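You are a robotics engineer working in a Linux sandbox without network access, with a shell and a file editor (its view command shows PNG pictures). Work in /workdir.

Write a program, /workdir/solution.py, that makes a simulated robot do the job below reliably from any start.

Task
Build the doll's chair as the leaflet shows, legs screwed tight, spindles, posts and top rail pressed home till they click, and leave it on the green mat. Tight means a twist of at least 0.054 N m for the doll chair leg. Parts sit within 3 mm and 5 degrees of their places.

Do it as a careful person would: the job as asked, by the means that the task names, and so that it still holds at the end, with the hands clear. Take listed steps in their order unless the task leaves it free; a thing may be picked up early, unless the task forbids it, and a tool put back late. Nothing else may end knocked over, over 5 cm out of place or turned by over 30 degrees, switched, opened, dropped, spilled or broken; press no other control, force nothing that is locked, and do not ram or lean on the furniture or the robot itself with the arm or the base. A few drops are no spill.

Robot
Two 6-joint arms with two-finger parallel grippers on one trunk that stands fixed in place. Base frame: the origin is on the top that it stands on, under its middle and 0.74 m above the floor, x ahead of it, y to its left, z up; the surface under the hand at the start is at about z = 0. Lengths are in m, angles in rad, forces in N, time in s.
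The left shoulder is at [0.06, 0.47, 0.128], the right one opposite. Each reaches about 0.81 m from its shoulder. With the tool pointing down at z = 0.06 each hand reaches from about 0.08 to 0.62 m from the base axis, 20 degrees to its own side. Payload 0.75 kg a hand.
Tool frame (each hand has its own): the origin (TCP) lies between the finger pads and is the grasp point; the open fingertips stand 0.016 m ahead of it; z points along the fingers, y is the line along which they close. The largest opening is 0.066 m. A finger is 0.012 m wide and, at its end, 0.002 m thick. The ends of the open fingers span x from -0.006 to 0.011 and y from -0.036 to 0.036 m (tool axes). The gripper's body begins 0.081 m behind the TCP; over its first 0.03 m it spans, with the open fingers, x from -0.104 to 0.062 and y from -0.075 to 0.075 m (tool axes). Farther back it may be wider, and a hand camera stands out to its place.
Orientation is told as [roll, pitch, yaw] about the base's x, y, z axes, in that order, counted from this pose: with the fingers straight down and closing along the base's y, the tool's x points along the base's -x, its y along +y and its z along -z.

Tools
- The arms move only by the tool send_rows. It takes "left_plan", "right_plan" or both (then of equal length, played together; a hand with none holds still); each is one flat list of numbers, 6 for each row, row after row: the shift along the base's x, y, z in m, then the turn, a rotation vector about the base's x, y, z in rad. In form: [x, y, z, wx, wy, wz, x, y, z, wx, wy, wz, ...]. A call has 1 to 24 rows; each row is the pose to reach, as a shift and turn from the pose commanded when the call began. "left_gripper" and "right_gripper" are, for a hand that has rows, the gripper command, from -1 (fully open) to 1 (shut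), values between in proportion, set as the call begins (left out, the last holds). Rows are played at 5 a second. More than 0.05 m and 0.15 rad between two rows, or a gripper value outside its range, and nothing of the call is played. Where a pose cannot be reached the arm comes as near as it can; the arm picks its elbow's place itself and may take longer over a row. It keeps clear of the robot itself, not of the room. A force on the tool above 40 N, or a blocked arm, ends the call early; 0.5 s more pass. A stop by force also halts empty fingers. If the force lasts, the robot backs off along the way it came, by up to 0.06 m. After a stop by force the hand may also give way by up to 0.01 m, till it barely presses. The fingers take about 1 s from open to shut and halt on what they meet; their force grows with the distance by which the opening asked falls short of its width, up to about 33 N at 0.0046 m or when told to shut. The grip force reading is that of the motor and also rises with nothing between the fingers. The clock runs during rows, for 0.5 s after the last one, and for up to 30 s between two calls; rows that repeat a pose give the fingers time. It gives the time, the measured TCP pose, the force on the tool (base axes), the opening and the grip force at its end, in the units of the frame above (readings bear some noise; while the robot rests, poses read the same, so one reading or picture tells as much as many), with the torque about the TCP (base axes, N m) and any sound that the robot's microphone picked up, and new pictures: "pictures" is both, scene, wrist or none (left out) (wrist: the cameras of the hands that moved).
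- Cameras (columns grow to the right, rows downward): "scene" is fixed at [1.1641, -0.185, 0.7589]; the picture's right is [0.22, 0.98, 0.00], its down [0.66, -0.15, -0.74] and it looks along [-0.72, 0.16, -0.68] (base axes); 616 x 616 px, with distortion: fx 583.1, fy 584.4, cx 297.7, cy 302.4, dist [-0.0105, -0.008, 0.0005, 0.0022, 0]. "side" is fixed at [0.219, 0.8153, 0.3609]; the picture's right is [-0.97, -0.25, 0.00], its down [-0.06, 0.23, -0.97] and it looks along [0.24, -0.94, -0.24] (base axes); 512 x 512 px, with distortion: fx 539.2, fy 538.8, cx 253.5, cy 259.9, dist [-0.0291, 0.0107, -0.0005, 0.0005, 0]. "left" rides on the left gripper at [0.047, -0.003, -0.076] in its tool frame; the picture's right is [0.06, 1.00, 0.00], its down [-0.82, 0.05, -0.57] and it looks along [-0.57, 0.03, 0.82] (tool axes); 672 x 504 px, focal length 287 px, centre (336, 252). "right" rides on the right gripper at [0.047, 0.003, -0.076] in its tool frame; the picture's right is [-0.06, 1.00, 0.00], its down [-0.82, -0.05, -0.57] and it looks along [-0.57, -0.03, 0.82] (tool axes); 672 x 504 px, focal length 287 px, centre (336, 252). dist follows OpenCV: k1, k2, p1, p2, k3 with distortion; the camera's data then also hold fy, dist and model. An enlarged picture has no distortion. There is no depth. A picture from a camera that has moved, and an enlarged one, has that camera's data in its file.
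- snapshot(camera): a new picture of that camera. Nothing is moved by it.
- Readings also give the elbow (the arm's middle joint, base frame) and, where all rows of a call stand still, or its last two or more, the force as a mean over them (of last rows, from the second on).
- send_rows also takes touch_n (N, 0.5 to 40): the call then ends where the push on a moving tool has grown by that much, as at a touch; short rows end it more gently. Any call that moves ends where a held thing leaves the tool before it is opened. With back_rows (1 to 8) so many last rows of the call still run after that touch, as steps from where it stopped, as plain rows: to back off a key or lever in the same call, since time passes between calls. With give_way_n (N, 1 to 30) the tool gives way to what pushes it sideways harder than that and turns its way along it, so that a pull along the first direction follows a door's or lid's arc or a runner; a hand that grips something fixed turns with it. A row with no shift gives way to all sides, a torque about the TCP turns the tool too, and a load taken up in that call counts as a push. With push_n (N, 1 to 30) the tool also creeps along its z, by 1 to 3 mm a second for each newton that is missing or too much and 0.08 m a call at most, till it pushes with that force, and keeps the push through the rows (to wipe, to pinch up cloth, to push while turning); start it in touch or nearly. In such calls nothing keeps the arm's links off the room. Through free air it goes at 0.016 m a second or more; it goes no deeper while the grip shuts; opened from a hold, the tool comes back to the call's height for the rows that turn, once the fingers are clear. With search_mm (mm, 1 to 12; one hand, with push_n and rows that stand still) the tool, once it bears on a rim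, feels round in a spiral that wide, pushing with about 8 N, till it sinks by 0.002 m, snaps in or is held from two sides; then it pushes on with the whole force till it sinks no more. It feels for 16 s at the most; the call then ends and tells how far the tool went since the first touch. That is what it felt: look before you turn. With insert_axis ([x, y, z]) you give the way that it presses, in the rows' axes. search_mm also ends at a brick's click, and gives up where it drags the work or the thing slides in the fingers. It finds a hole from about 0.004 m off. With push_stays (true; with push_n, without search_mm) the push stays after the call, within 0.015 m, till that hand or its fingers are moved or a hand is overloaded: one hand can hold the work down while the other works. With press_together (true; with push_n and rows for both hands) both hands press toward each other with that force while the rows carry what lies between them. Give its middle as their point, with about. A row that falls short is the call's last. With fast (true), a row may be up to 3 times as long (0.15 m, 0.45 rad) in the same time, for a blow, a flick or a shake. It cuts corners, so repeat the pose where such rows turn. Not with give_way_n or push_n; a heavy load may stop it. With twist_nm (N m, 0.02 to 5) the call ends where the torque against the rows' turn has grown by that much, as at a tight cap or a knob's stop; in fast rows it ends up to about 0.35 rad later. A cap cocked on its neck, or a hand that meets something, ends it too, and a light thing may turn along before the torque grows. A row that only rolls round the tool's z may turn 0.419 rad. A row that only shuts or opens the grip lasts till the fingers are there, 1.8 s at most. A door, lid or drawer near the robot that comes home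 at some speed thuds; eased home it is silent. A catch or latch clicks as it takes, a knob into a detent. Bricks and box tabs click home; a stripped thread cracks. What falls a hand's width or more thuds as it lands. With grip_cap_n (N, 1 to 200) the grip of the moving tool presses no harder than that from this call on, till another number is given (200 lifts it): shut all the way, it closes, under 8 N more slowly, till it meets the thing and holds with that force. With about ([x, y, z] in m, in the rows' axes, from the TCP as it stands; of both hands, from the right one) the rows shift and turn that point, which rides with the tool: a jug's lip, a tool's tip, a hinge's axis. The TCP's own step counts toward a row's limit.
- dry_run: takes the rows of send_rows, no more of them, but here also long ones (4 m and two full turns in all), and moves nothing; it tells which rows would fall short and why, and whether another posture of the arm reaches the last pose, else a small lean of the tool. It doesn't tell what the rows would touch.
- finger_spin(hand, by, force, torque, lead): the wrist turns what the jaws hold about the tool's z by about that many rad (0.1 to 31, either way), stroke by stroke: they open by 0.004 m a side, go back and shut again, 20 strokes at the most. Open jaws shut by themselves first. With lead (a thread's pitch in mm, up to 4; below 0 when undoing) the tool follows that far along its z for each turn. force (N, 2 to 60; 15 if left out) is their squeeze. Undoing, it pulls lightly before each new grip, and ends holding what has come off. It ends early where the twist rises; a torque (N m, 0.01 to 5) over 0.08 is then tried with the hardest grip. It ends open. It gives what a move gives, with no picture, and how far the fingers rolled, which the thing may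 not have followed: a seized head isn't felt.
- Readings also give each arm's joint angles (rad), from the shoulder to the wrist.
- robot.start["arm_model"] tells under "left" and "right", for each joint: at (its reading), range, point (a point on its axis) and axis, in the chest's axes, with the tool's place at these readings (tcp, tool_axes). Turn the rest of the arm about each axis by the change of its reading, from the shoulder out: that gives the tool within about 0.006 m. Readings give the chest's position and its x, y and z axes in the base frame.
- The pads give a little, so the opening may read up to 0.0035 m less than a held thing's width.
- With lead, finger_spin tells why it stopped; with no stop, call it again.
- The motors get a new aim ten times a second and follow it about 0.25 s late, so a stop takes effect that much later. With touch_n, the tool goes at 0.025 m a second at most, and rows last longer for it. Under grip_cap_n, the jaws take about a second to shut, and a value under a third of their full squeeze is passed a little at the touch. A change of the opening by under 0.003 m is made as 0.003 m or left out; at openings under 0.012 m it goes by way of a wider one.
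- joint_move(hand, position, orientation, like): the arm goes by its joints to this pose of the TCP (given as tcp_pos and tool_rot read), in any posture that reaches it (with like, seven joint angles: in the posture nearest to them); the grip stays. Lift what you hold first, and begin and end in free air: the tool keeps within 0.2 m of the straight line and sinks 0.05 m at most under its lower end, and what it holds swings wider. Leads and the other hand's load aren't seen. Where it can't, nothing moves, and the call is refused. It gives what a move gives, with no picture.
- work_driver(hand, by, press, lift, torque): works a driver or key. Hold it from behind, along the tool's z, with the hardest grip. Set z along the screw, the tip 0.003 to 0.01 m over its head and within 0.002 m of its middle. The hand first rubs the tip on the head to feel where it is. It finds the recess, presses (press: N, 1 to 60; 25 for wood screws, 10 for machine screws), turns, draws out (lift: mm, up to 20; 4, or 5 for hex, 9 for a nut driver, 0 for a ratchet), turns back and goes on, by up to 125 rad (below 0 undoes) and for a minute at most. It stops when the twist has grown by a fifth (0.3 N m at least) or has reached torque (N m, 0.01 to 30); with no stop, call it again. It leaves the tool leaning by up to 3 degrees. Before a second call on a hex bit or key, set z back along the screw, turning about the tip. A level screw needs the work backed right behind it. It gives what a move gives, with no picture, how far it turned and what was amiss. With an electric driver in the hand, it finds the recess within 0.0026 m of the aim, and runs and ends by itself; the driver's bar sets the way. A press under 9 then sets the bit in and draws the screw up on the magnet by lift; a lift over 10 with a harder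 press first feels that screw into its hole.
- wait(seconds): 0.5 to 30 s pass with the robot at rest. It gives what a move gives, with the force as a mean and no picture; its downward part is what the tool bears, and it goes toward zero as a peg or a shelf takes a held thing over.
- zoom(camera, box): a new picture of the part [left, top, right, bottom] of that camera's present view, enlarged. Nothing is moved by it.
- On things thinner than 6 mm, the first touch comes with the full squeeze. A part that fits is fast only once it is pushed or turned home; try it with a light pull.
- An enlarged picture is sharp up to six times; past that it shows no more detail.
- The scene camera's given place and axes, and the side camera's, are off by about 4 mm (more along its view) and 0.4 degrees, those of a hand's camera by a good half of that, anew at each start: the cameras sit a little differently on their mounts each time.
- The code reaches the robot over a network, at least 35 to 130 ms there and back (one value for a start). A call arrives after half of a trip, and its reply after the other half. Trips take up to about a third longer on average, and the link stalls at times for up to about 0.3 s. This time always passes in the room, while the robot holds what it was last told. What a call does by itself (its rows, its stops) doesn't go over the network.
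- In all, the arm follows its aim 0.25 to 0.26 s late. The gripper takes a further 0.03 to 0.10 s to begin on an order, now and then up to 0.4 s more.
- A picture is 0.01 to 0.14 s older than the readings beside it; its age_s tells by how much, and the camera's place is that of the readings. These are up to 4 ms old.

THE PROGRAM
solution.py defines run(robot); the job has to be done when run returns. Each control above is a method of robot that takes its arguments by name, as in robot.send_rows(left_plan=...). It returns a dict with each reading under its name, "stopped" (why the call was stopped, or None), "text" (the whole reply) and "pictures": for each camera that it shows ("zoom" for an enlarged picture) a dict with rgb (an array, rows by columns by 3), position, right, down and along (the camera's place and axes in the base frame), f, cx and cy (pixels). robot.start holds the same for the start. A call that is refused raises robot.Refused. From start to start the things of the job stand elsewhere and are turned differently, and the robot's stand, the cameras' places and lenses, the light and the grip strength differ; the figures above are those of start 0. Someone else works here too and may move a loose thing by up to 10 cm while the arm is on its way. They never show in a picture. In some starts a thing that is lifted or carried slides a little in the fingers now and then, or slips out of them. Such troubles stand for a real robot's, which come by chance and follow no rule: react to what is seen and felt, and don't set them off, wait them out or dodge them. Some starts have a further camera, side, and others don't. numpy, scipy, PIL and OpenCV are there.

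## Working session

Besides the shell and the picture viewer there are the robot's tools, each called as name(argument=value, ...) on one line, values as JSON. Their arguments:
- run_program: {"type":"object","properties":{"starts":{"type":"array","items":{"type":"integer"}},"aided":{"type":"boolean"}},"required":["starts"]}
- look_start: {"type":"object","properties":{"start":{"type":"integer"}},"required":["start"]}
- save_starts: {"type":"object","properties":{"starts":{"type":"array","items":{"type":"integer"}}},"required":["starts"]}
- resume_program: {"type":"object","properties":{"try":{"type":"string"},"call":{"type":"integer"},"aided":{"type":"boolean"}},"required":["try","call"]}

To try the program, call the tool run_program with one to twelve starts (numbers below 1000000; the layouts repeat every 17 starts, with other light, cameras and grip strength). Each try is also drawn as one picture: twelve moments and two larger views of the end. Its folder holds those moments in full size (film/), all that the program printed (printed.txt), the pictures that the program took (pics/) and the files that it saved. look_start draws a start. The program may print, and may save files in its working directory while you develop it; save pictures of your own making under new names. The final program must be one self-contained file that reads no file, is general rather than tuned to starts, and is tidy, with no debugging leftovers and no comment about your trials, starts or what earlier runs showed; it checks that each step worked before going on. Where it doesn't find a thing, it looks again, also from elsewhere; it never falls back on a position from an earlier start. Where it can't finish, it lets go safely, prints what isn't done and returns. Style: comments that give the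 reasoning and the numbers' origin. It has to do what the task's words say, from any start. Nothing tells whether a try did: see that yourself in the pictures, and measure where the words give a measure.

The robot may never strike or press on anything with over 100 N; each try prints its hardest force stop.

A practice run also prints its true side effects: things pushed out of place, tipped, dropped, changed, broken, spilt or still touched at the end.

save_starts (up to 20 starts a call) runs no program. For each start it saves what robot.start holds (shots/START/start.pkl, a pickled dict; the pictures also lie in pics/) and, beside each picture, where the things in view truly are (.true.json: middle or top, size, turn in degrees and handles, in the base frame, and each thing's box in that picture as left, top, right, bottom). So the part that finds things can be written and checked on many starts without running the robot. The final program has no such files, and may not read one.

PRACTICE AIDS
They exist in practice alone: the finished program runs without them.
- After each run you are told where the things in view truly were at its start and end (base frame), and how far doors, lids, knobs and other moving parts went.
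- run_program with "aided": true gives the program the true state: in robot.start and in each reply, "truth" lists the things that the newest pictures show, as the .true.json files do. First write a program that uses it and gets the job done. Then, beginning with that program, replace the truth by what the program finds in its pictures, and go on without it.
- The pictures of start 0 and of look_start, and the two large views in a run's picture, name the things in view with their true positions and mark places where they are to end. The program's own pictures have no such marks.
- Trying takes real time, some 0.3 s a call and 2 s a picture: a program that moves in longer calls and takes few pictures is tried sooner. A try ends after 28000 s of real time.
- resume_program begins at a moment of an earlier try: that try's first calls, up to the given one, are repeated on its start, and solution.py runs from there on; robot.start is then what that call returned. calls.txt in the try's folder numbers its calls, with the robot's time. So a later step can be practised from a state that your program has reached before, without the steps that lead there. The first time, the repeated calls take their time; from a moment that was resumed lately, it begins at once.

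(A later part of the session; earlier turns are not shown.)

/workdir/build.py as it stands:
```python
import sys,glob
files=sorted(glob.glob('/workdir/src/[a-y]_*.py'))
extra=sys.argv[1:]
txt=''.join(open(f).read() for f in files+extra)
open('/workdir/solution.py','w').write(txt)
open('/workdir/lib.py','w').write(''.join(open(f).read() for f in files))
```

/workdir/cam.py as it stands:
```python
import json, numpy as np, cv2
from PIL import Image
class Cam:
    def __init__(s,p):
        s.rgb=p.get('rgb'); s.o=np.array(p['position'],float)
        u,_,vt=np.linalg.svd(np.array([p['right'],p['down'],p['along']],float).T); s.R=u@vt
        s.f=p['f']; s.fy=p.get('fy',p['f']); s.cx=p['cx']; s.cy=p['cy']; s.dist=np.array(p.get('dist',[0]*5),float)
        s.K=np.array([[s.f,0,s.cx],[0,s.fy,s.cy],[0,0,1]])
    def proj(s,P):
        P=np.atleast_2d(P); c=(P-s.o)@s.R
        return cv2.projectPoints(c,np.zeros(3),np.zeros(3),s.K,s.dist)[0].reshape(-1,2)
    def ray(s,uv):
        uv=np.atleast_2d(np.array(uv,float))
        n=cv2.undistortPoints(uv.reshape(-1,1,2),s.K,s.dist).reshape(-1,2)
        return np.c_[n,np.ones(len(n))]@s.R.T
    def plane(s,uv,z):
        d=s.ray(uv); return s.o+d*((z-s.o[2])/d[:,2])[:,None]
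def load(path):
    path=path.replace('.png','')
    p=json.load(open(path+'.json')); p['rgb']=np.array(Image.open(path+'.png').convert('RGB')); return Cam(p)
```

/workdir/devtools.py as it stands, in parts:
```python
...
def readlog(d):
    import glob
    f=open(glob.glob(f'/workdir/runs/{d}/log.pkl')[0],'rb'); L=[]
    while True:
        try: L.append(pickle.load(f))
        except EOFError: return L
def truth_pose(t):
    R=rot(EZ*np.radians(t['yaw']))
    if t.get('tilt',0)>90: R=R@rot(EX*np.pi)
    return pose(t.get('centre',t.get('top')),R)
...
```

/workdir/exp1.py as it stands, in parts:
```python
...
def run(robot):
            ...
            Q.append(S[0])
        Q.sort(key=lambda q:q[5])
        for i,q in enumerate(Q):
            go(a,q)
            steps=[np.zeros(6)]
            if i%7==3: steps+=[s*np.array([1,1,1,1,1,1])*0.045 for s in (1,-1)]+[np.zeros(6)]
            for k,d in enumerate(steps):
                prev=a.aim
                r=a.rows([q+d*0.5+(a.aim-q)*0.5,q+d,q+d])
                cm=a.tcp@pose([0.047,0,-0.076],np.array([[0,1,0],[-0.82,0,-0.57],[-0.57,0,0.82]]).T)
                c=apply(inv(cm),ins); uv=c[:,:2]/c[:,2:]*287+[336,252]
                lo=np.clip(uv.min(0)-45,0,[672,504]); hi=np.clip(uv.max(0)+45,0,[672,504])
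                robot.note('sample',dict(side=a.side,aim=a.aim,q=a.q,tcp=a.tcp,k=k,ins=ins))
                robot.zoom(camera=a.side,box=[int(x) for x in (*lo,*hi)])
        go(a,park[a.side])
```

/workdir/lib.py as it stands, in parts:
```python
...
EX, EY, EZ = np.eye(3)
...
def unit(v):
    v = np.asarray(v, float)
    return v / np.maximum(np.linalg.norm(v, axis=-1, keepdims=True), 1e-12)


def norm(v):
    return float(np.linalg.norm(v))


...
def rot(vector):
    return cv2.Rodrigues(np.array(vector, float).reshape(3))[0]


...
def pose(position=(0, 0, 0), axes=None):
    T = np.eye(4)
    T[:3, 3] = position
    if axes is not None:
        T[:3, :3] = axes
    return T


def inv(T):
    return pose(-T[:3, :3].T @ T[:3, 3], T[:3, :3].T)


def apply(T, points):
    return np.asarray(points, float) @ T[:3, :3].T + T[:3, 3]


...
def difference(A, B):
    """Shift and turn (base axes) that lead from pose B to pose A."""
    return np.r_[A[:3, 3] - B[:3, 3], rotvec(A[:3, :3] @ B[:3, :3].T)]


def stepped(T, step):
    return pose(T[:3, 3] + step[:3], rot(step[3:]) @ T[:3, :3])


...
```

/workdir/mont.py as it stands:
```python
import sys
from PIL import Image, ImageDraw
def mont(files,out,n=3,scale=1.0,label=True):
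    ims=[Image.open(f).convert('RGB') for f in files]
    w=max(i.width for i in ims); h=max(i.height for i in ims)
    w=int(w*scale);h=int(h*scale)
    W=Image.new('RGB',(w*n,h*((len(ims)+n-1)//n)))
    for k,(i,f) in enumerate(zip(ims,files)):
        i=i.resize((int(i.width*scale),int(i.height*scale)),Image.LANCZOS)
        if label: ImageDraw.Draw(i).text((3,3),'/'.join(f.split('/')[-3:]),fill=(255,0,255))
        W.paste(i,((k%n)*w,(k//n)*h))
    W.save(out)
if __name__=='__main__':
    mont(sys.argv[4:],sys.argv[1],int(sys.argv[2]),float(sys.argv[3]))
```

```bash
cd /workdir; ls -l --time-style=full-iso runs/007*/{log.pkl,solution.py}; rm -f view/a.png; python3 mont.py view/a.png 6 0.45 $(ls runs/007_start[23]/pics/*zoom.png | awk 'NR%5==0')
```

```text
-rw-r--r-- 1 agent agent 9123308 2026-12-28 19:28:11.901610734 +0000 runs/007_start0/log.pkl
-rw-r--r-- 1 agent agent   15744 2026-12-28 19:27:39.146175466 +0000 runs/007_start0/solution.py
-rw-r--r-- 1 agent agent 9122899 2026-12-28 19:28:09.781610645 +0000 runs/007_start2/log.pkl
-rw-r--r-- 1 agent agent   15744 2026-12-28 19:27:39.975233099 +0000 runs/007_start2/solution.py
-rw-r--r-- 1 agent agent 9122728 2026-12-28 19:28:08.961610610 +0000 runs/007_start3/log.pkl
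-rw-r--r-- 1 agent agent   15744 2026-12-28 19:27:39.749882787 +0000 runs/007_start3/solution.py
```

```bash
cd /workdir; df -h . | tail -1; rm -rf runs/007* runs/004*; sed -i 's/r=a.rows(\[q+d\*0.5+(a.aim-q)\*0.5,q+d,q+d\])/r=a.rows(a.spaced([a.aim,q+d],0.5)+[q+d])/' exp1.py; python3 build.py exp1.py
```

```text
/dev/vda        252G  1.6G   80G   2% /
```

run_program(starts=[0,2,3], aided=true)

```text
start 0: the program ran to its end; ended at 220 s after 176 calls; force stops 0; side effects: none; picture: runs/008_start0/film.png
truly, at the start (base frame, m): green mat top [0.434, -0.086, 0.005], turned 139.0 degrees; doll chair seat middle [0.434, -0.086, 0.016], turned 139.0 degrees; doll chair leg middle [0.743, -0.251, 0.074], turned 139.0 degrees; doll chair leg middle [0.675, -0.192, 0.074], turned 139.0 degrees; doll chair leg middle [0.694, -0.308, 0.074], turned 139.0 degrees; doll chair leg middle [0.626, -0.249, 0.074], turned 139.0 degrees; corner post middle [0.261, 0.074, 0.069], turned 145.0 degrees; thin spindle middle [0.325, 0.139, 0.069], turned 145.0 degrees; thin spindle middle [0.284, 0.167, 0.069], turned 145.0 degrees; thin spindle middle [0.212, 0.108, 0.069], turned 145.0 degrees; thin spindle middle [0.243, 0.196, 0.069], turned 145.0 degrees; thin spindle middle [0.202, 0.225, 0.069], turned 145.0 degrees; corner post middle [0.163, 0.142, 0.069], turned 145.0 degrees; top rail middle [0.602, -0.345, 0.021], turned 139.0 degrees; spindle tray middle [0.223, 0.124, 0.008], turned 145.0 degrees; leaflet middle [0.189, -0.297, 0.133], turned 144.0 degrees
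truly, at the end (base frame, m): green mat top [0.434, -0.086, 0.005], turned 139.0 degrees; doll chair seat middle [0.434, -0.086, 0.016], turned 139.0 degrees; doll chair leg middle [0.743, -0.251, 0.074], turned 139.0 degrees; doll chair leg middle [0.675, -0.192, 0.074], turned 139.0 degrees; doll chair leg middle [0.694, -0.308, 0.074], turned 139.0 degrees; doll chair leg middle [0.626, -0.249, 0.074], turned 139.0 degrees; corner post middle [0.261, 0.074, 0.069], turned 145.0 degrees; thin spindle middle [0.325, 0.139, 0.069], turned 145.0 degrees; thin spindle middle [0.284, 0.167, 0.069], turned 145.0 degrees; thin spindle middle [0.212, 0.108, 0.069], turned 145.0 degrees; thin spindle middle [0.243, 0.196, 0.069], turned 145.0 degrees; thin spindle middle [0.202, 0.225, 0.069], turned 145.0 degrees; corner post middle [0.163, 0.142, 0.069], turned 145.0 degrees; top rail middle [0.602, -0.345, 0.021], turned 139.0 degrees; leaflet middle [0.189, -0.297, 0.133], turned 144.0 degrees; leg tray middle [0.653, -0.286, 0.008], turned 139.0 degrees

start 2: the program ran to its end; ended at 202 s after 178 calls; force stops 0; side effects: none; picture: runs/008_start2/film.png
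truly, at the start (base frame, m): green mat top [0.411, -0.058, 0.005], turned -37.0 degrees; doll chair seat middle [0.411, -0.058, 0.016], turned -37.0 degrees; doll chair leg middle [0.711, -0.229, 0.074], turned 137.0 degrees; doll chair leg middle [0.645, -0.168, 0.074], turned 137.0 degrees; doll chair leg middle [0.66, -0.284, 0.074], turned 137.0 degrees; doll chair leg middle [0.594, -0.222, 0.074], turned 137.0 degrees; corner post middle [0.246, 0.089, 0.069], turned 130.0 degrees; thin spindle middle [0.325, 0.136, 0.069], turned 130.0 degrees; thin spindle middle [0.293, 0.174, 0.069], turned 130.0 degrees; thin spindle middle [0.208, 0.135, 0.069], turned 130.0 degrees; thin spindle middle [0.26, 0.212, 0.069], turned 130.0 degrees; thin spindle middle [0.228, 0.25, 0.069], turned 130.0 degrees; corner post middle [0.169, 0.181, 0.069], turned 130.0 degrees; top rail middle [0.566, -0.318, 0.021], turned 137.0 degrees; leaflet middle [0.192, -0.283, 0.133], turned 124.0 degrees; green mat middle [0.411, -0.058, 0.003], turned -37.0 degrees
truly, at the end (base frame, m): green mat top [0.411, -0.058, 0.005], turned -37.0 degrees; doll chair seat middle [0.411, -0.058, 0.016], turned -37.0 degrees; doll chair leg middle [0.711, -0.229, 0.074], turned 137.0 degrees; doll chair leg middle [0.645, -0.168, 0.074], turned 137.0 degrees; doll chair leg middle [0.66, -0.284, 0.074], turned 137.0 degrees; doll chair leg middle [0.594, -0.222, 0.074], turned 137.0 degrees; corner post middle [0.246, 0.089, 0.069], turned 130.0 degrees; thin spindle middle [0.325, 0.136, 0.069], turned 130.0 degrees; thin spindle middle [0.293, 0.174, 0.069], turned 130.0 degrees; thin spindle middle [0.208, 0.135, 0.069], turned 130.0 degrees; thin spindle middle [0.26, 0.212,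 0.069], turned 130.0 degrees; thin spindle middle [0.228, 0.25, 0.069], turned 130.0 degrees; corner post middle [0.169, 0.181, 0.069], turned 130.0 degrees; top rail middle [0.566, -0.318, 0.021], turned 137.0 degrees; leaflet middle [0.192, -0.283, 0.133], turned 124.0 degrees; leg tray middle [0.62, -0.26, 0.008], turned 137.0 degrees

start 3: the program ran to its end; ended at 211 s after 177 calls; force stops 0; side effects: none; picture: runs/008_start3/film.png
truly, at the start (base frame, m): green mat top [0.435, -0.071, 0.005], turned -62.0 degrees; doll chair seat middle [0.435, -0.071, 0.016], turned -62.0 degrees; doll chair leg middle [0.753, -0.268, 0.074], turned 136.0 degrees; doll chair leg middle [0.688, -0.205, 0.074], turned 136.0 degrees; doll chair leg middle [0.701, -0.322, 0.074], turned 136.0 degrees; doll chair leg middle [0.636, -0.259, 0.074], turned 136.0 degrees; corner post middle [0.247, 0.079, 0.069], turned 128.0 degrees; thin spindle middle [0.328, 0.122, 0.069], turned 128.0 degrees; thin spindle middle [0.297, 0.162, 0.069], turned 128.0 degrees; thin spindle middle [0.211, 0.127, 0.069], turned 128.0 degrees; thin spindle middle [0.267, 0.202, 0.069], turned 128.0 degrees; thin spindle middle [0.236, 0.241, 0.069], turned 128.0 degrees; corner post middle [0.174, 0.175, 0.069], turned 128.0 degrees; top rail middle [0.579, -0.38, 0.021], turned 124.0 degrees; leaflet middle [0.165, -0.247, 0.133], turned 126.0 degrees; green mat middle [0.435, -0.071, 0.003], turned -62.0 degrees
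truly, at the end (base frame, m): green mat top [0.435, -0.071, 0.005], turned -62.0 degrees; doll chair seat middle [0.435, -0.071, 0.016], turned -62.0 degrees; doll chair leg middle [0.753, -0.268, 0.074], turned 136.0 degrees; doll chair leg middle [0.688, -0.205, 0.074], turned 136.0 degrees; doll chair leg middle [0.701, -0.322, 0.074], turned 136.0 degrees; doll chair leg middle [0.636, -0.259, 0.074], turned 136.0 degrees; corner post middle [0.247, 0.079, 0.069], turned 128.0 degrees; thin spindle middle [0.328, 0.122, 0.069], turned 128.0 degrees; thin spindle middle [0.297, 0.162, 0.069], turned 128.0 degrees; thin spindle middle [0.211, 0.127, 0.069], turned 128.0 degrees; thin spindle middle [0.267, 0.202, 0.069], turned 128.0 degrees; thin spindle middle [0.236, 0.241, 0.069], turned 128.0 degrees; corner post middle [0.174, 0.175, 0.069], turned 128.0 degrees; top rail middle [0.579, -0.38, 0.021], turned 124.0 degrees; leaflet middle [0.165, -0.247, 0.133], turned 126.0 degrees; leg tray middle [0.661, -0.298, 0.008], turned 136.0 degrees
```

```bash
cd /workdir; rm -f view/a.png; python3 mont.py view/a.png 6 0.45 $(ls runs/008_start[23]/pics/*zoom.png | awk 'NR%5==0')
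```

```text
(no output)
```

View /workdir/view/a.png

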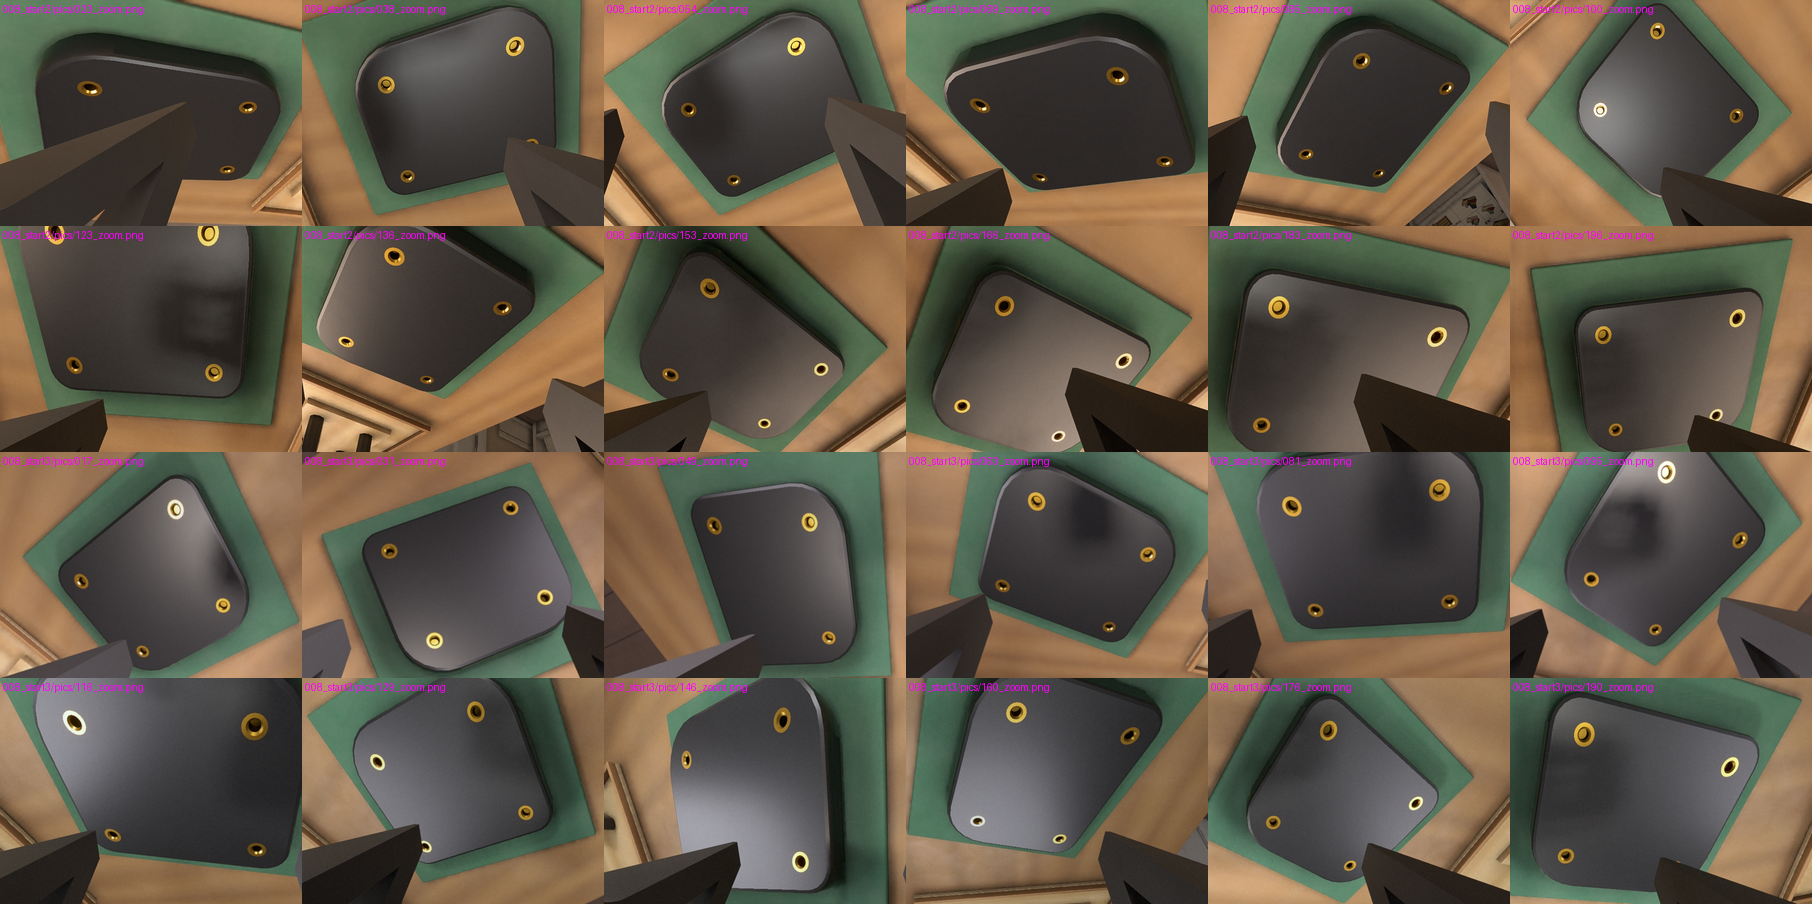

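```bash
cd /workdir; cat > an1.py <<'EOF'
from devtools import *
from cam import Cam
from scipy.optimize import least_squares, linear_sum_assignment
np.set_printoptions(precision=1,suppress=True,linewidth=200)
def rings(rgb):
    f=cv2.GaussianBlur(rgb.astype(np.float32),(0,0),0.7)
    y=f[...,0]+f[...,1]-0.9*f[...,2]
    top=y-cv2.morphologyEx(y,cv2.MORPH_OPEN,np.ones((25,25),np.uint8))
    m=((top>35)&(f[...,0]>f[...,1]*0.95)).astype(np.uint8)
    out=[]
    for c in cv2.findContours(m,cv2.RETR_EXTERNAL,cv2.CHAIN_APPROX_NONE)[0]:
        if len(c)<40 or len(c)>300: continue
        e=cv2.fitEllipse(c); a=np.pi*e[1][0]*e[1][1]/4
        if abs(cv2.contourArea(c)/a-1)>0.04 or e[1][0]<0.35*e[1][1]: continue
        # subpixel
        t=np.linspace(0,2*np.pi,48,endpoint=False); A=rot(EZ*np.radians(e[2]))[:2,:2]
        P=(np.c_[np.cos(t)*e[1][0]/2,np.sin(t)*e[1][1]/2])@A.T+e[0]; N=unit(np.c_[np.cos(t)/e[1][0],np.sin(t)/e[1][1]]@A.T)
        s=np.arange(-3,3.01,0.25); G=(P[:,None]+N[:,None]*s[:,None]).astype(np.float32)
        v=cv2.remap(y,G[...,0],G[...,1],cv2.INTER_LINEAR); g=np.maximum(v[:,:-1]-v[:,1:],0)**2
        off=(g*(s[1:]+s[:-1])/2).sum(1)/(g.sum(1)+1e-9)
        e=cv2.fitEllipse((P+N*off[:,None]).astype(np.float32))
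        out.append((*e[0],max(e[1])))
    return np.array(out)
if __name__=='__main__':
  data=[]
  for s in (0,2,3):
    L=readlog(f'008_start{s}'); st=L[0][2]
    seat=truth_pose([t for t in st['truth'] if 'seat' in t['name']][0])
    for i,(n,k,r,_) in enumerate(L):
        if n!='sample': continue
        c=Cam(L[i+1][2]['pictures']['zoom']); D=rings(c.rgb)
        if len(D)<4: continue
        pr=c.proj(k['ins']); best=None
        for a in range(4):
          for b in range(len(D)):
            C=np.linalg.norm((pr+D[b,:2]-pr[a])[:,None]-D[None,:,:2],axis=2); ii,jj=linear_sum_assignment(C)
            if best is None or C[ii,jj].sum()<best[0]: best=(C[ii,jj].sum(),jj)
        if best[0]>120: continue
        data.append(dict(s=s,seat=seat,cam=c,uv=D[best[1],:2]+0.5,dia=D[best[1],2],**k)); c.rgb=None
  print(len(data))
  def pnp(d,P):
    W=apply(d['seat'],P); c=d['cam']
    def res(x):
        T=stepped(pose(c.o,c.R),x); p=apply(inv(T),W); return (p[:,:2]/p[:,2:]*c.f+[c.cx,c.cy]-d['uv']).ravel()
    r=least_squares(res,np.zeros(6),method='lm'); return r.x,r.fun
  mk=lambda g:np.array([[.058,-.05,-.011],[-.058,-.05,-.011],[g[0],g[1],-.011],[-g[0],g[1],-.011]])
  r=least_squares(lambda g:np.concatenate([pnp(d,mk(g))[1] for d in data[::3]]),[.052,.038],diff_step=1e-3,loss='soft_l1',f_scale=0.3)
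  print(r.x*1e3,np.median(np.abs(r.fun)))
  for d in data:
    d['x'],f=pnp(d,mk(r.x)); d['rms']=np.sqrt(np.mean(f**2))
    T=stepped(pose(d['cam'].o,d['cam'].R),d['x']); d['true']=T; d['size']=d['dia']*apply(inv(T),apply(d['seat'],mk(r.x)))[:,2]/d['cam'].f
  print('ring',np.median([d['size'] for d in data])*1e3)
  pickle.dump(data,open('an1.pkl','wb'))
  for d in data:
    if d['s']!=0: continue
    Tt=d['true']@inv(pose(d['cam'].o,d['cam'].R))@d['tcp']; e=difference(Tt,d['tcp'])
    print(d['side'][0],d['k'],np.degrees(d['q']).round(),'lag',(d['q']-d['aim'])*1e3,'err',e[:3]*1e3,np.degrees(e[3:]),round(d['rms'],2))
EOF
python3 an1.py | cut -c1-170
```

```text
Traceback (most recent call last):
  File "/workdir/an1.py", line 31, in <module>
    c=Cam(L[i+1][2]['pictures']['zoom']); D=rings(c.rgb)
                                            ~~~~~^^^^^^^
  File "/workdir/an1.py", line 14, in rings
    if abs(cv2.contourArea(c)/a-1)>0.04 or e[1][0]<0.35*e[1][1]: continue
           ~~~~~~~~~~~~~~~~~~^~
ZeroDivisionError: float division by zero
```

```bash
cd /workdir; ls; wc -l src/*.py *.py
```

```text
__pycache__
an1.py
build.py
cam.py
devtools.py
exp1.py
kin.py
lib.py
mont.py
pics
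plot.py
runs
shots
solution.py
src
start0
topview.py
view
  131 src/a_geom.py
   90 src/b_arm.py
   93 src/c_move.py
   57 an1.py
    6 build.py
   20 cam.py
   37 devtools.py
   52 exp1.py
   34 kin.py
  314 lib.py
   14 mont.py
   19 plot.py
  366 solution.py
   24 topview.py
 1257 total
```

```bash
cd /workdir; cat src/a_geom.py src/b_arm.py
```

```text
import cv2
import numpy as np
from scipy.spatial.transform import Rotation

EX, EY, EZ = np.eye(3)
DOWN = np.diag([-1.0, 1.0, -1.0])  # tool axes at roll = pitch = yaw = 0


class Trouble(Exception):
    """A step could not be done or did not pass its check."""


# ---------------------------------------------------------------- geometry

def unit(v):
    v = np.asarray(v, float)
    return v / np.maximum(np.linalg.norm(v, axis=-1, keepdims=True), 1e-12)


def norm(v):
    return float(np.linalg.norm(v))


def wrap(angle):
    return (angle + np.pi) % (2 * np.pi) - np.pi


def rot(vector):
    return cv2.Rodrigues(np.array(vector, float).reshape(3))[0]


def rotvec(matrix):
    return Rotation.from_matrix(matrix).as_rotvec()


def pose(position=(0, 0, 0), axes=None):
    T = np.eye(4)
    T[:3, 3] = position
    if axes is not None:
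        T[:3, :3] = axes
    return T


def inv(T):
    return pose(-T[:3, :3].T @ T[:3, 3], T[:3, :3].T)


def apply(T, points):
    return np.asarray(points, float) @ T[:3, :3].T + T[:3, 3]


def shifted(T, shift):
    return pose(T[:3, 3] + shift, T[:3, :3])


def turned(T, vector, about):
    """T turned by a rotation vector about a point, both in base axes."""
    R = rot(vector)
    return pose(about + R @ (T[:3, 3] - about), R @ T[:3, :3])


def difference(A, B):
    """Shift and turn (base axes) that lead from pose B to pose A."""
    return np.r_[A[:3, 3] - B[:3, 3], rotvec(A[:3, :3] @ B[:3, :3].T)]


def stepped(T, step):
    return pose(T[:3, 3] + step[:3], rot(step[3:]) @ T[:3, :3])


def between(a, b):
    """Rotation vector of the shortest turn from direction a to direction b."""
    axis = np.cross(a, b)
    return unit(axis) * np.arctan2(norm(axis), np.dot(a, b))


def heading(v):
    return float(np.arctan2(v[1], v[0]))


def level(angle):
    return np.array([np.cos(angle), np.sin(angle), 0.0])


def tool_axes(towards, tilt=0.0, roll=0.0):
    """Fingers leaning by tilt from straight down to the heading; they close level at roll 0."""
    return rot(EZ * towards) @ rot(-EY * tilt) @ DOWN @ rot(EZ * roll)


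def turns(angles, axis):
    """Stack of rotation matrices about base axis 1 (y) or 2 (z)."""
    i, j = (2, 0) if axis == 1 else (0, 1)
    R = np.zeros(np.shape(angles) + (3, 3))
    R[..., axis, axis] = 1
    R[..., i, i] = R[..., j, j] = np.cos(angles)
    R[..., j, i] = np.sin(angles)
    R[..., i, j] = -np.sin(angles)
    return R


# ---------------------------------------------------------------- obstacles
# Each obstacle is a function from points (..., 3) to their distance from it.

def capsule(a, b, radius):
    a, b = np.array(a, float), np.array(b, float)

    def distance(p):
        t = np.clip((p - a) @ (b - a) / max(np.dot(b - a, b - a), 1e-12), 0, 1)
        return np.linalg.norm(p - a - t[..., None] * (b - a), axis=-1) - radius
    return distance


def block(T, size):
    back, half = inv(T), np.array(size) / 2

    def distance(p):
        d = np.abs(apply(back, p)) - half
        return np.linalg.norm(np.maximum(d, 0), axis=-1) + np.minimum(d.max(-1), 0)
    return distance


def balls(centres, radii):
    def distance(p):
        square = (p * p).sum(-1)[..., None] - 2 * p @ centres.T + (centres * centres).sum(-1)
        return (np.sqrt(np.maximum(square, 0)) - radii).min(-1)
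    return distance


def beads(a, b, radius, count):
    """Rows of x, y, z, radius along a line."""
    return np.c_[np.linspace(a, b, count), np.full(count, radius)]


# ---------------------------------------------------------------- the arms

JOINTS = [0, 1, 3, 4, 5, 6]  # the third of the seven readings is a dummy
ELBOW_OFFSET = 0.0596        # the elbow stands this far ahead of the upper arm's line


def hand_balls(opening):
    """Balls that fill the hand (tool frame); its outline was measured in side views."""
    parts = [beads((0, -0.056, -0.093), (0, 0.056, -0.093), 0.028, 5),      # finger rail
             beads((0, 0, -0.125), (0, 0, -0.2), 0.036, 3),                 # wrist
             beads((-0.09, -0.008, -0.117), (-0.09, 0.008, -0.117), 0.033, 2),  # block on a stalk
             [(-0.048, 0, -0.12, 0.018), (0.047, 0, -0.08, 0.016)]]         # stalk, camera
    for side in (-1, 1):
        y = opening / 2
        for z, x, out, radius in ((0.011, 0.003, 0.002, 0.003), (0.0, 0.006, 0.005, 0.005),
                                  (-0.014, 0.01, 0.01, 0.008), (-0.032, 0.013, 0.016, 0.012),
                                  (-0.056, 0.013, 0.017, 0.013)):
            parts.append([(-x, side * (y + out), z, radius), (x, side * (y + out), z, radius)])
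    return np.vstack(parts)


class Kinematics:
    """Closed-form model of one arm. Joint vectors are [heading, shoulder, elbow, forearm roll,
    wrist pitch, wrist roll], the left arm's mirrored readings turned to the right arm's signs."""

    def __init__(self, start, side):
        model = start["arm_model"][side]
        points = np.array(model["point"]) + start["chest position"]
        self.signs = np.array([-1, 1, 1, -1, 1, -1]) if side == "left" else np.ones(6)
        self.shoulder = points[1]
        self.upper = norm(points[3] - points[1])
        self.fore = norm(points[5] - points[3])
        self.hand = norm(np.add(model["tcp"], start["chest position"]) - points[5])
        self.bend = np.arcsin(ELBOW_OFFSET / self.upper)
        limits = np.sort(np.array(model["range"])[JOINTS] * self.signs[:, None], axis=1)
        self.low, self.high = limits[:, 0] + 0.06, limits[:, 1] - 0.06
        # Nearly stretched, the elbow has to swing widely for a millimetre of reach.
        self.low[2] = self.bend + 0.22

    def frames(self, q):
        """Axes of the upper arm, forearm and tool and places of elbow, wrist and TCP."""
        q = np.asarray(q, float)
        waist = turns(q[..., 0], 2)
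        upper = waist @ turns(q[..., 1], 1)
        fore = waist @ turns(q[..., 1] + q[..., 2], 1)
        tool = fore @ turns(q[..., 3], 2) @ turns(q[..., 4], 1) @ turns(q[..., 5], 2)
        elbow = self.shoulder + upper @ (self.upper * np.array([np.sin(self.bend), 0, np.cos(self.bend)]))
        wrist = elbow + self.fore * fore[..., 2]
        return upper, fore, tool, elbow, wrist, wrist + self.hand * tool[..., 2]

    def forward(self, q):
        _, _, tool, _, _, tcp = self.frames(q)
        return pose(tcp, tool)

    def solutions(self, T):
        """Both wrist postures (elbow up) for a tool pose, limits not checked."""
        wrist = T[:3, 3] - self.hand * T[:3, 2] - self.shoulder
        reach = norm(wrist)
        cosine = (reach ** 2 - self.upper ** 2 - self.fore ** 2) / (2 * self.upper * self.fore)
        if abs(cosine) > 1:
            return []
        fold = np.arccos(cosine)
        lean = np.arccos(wrist[2] / reach) - np.arctan2(self.fore * np.sin(fold), self.upper + self.fore * cosine)
        arm = [heading(wrist), lean - self.bend, fold + self.bend]
        W = (turns(arm[0], 2) @ turns(lean + fold, 1)).T @ T[:3, :3]
        roll, spin = np.arctan2(W[1, 2], W[0, 2]), np.arctan2(W[2, 1], -W[2, 0])
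        pitch = np.arccos(np.clip(W[2, 2], -1, 1))
        return [np.array(arm + [roll, pitch, spin]),
                np.array(arm + [wrap(roll + np.pi), -pitch, wrap(spin + np.pi)])]

    def inverse(self, T, near):
        """The posture for a tool pose that continues from near, or None."""
        found = self.solutions(T)
        return min(found, key=lambda q: norm(q - near)) if found else None

    def allowed(self, q):
        return q is not None and bool(np.all(q > self.low) and np.all(q < self.high))

    def body(self, q, tool_balls):
        """Centres (..., n, 3) and radii (n) of balls that fill the arm and its hand."""
        upper, fore, tool, elbow, _, tcp = self.frames(q)
        links = ((upper, self.shoulder, UPPER_ARM), (fore, elbow, FOREARM), (tool, tcp, tool_balls))
        centres = [np.asarray(at)[..., None, :] + b[:, :3] @ np.swapaxes(R, -1, -2) for R, at, b in links]
        return np.concatenate(centres, axis=-2), np.concatenate([b[:, 3] for _, _, b in links])


UPPER_ARM = np.vstack([beads((0, 0, 0.1), (0, 0, 0.28), 0.02, 10), beads((0.01, 0, 0.3), (0.06, 0, 0.3), 0.035, 3)])
FOREARM = np.vstack([beads((0, 0, 0.03), (0, 0, 0.15), 0.026, 6), beads((0, 0, 0.18), (0, 0, 0.27), 0.036, 4)])
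```

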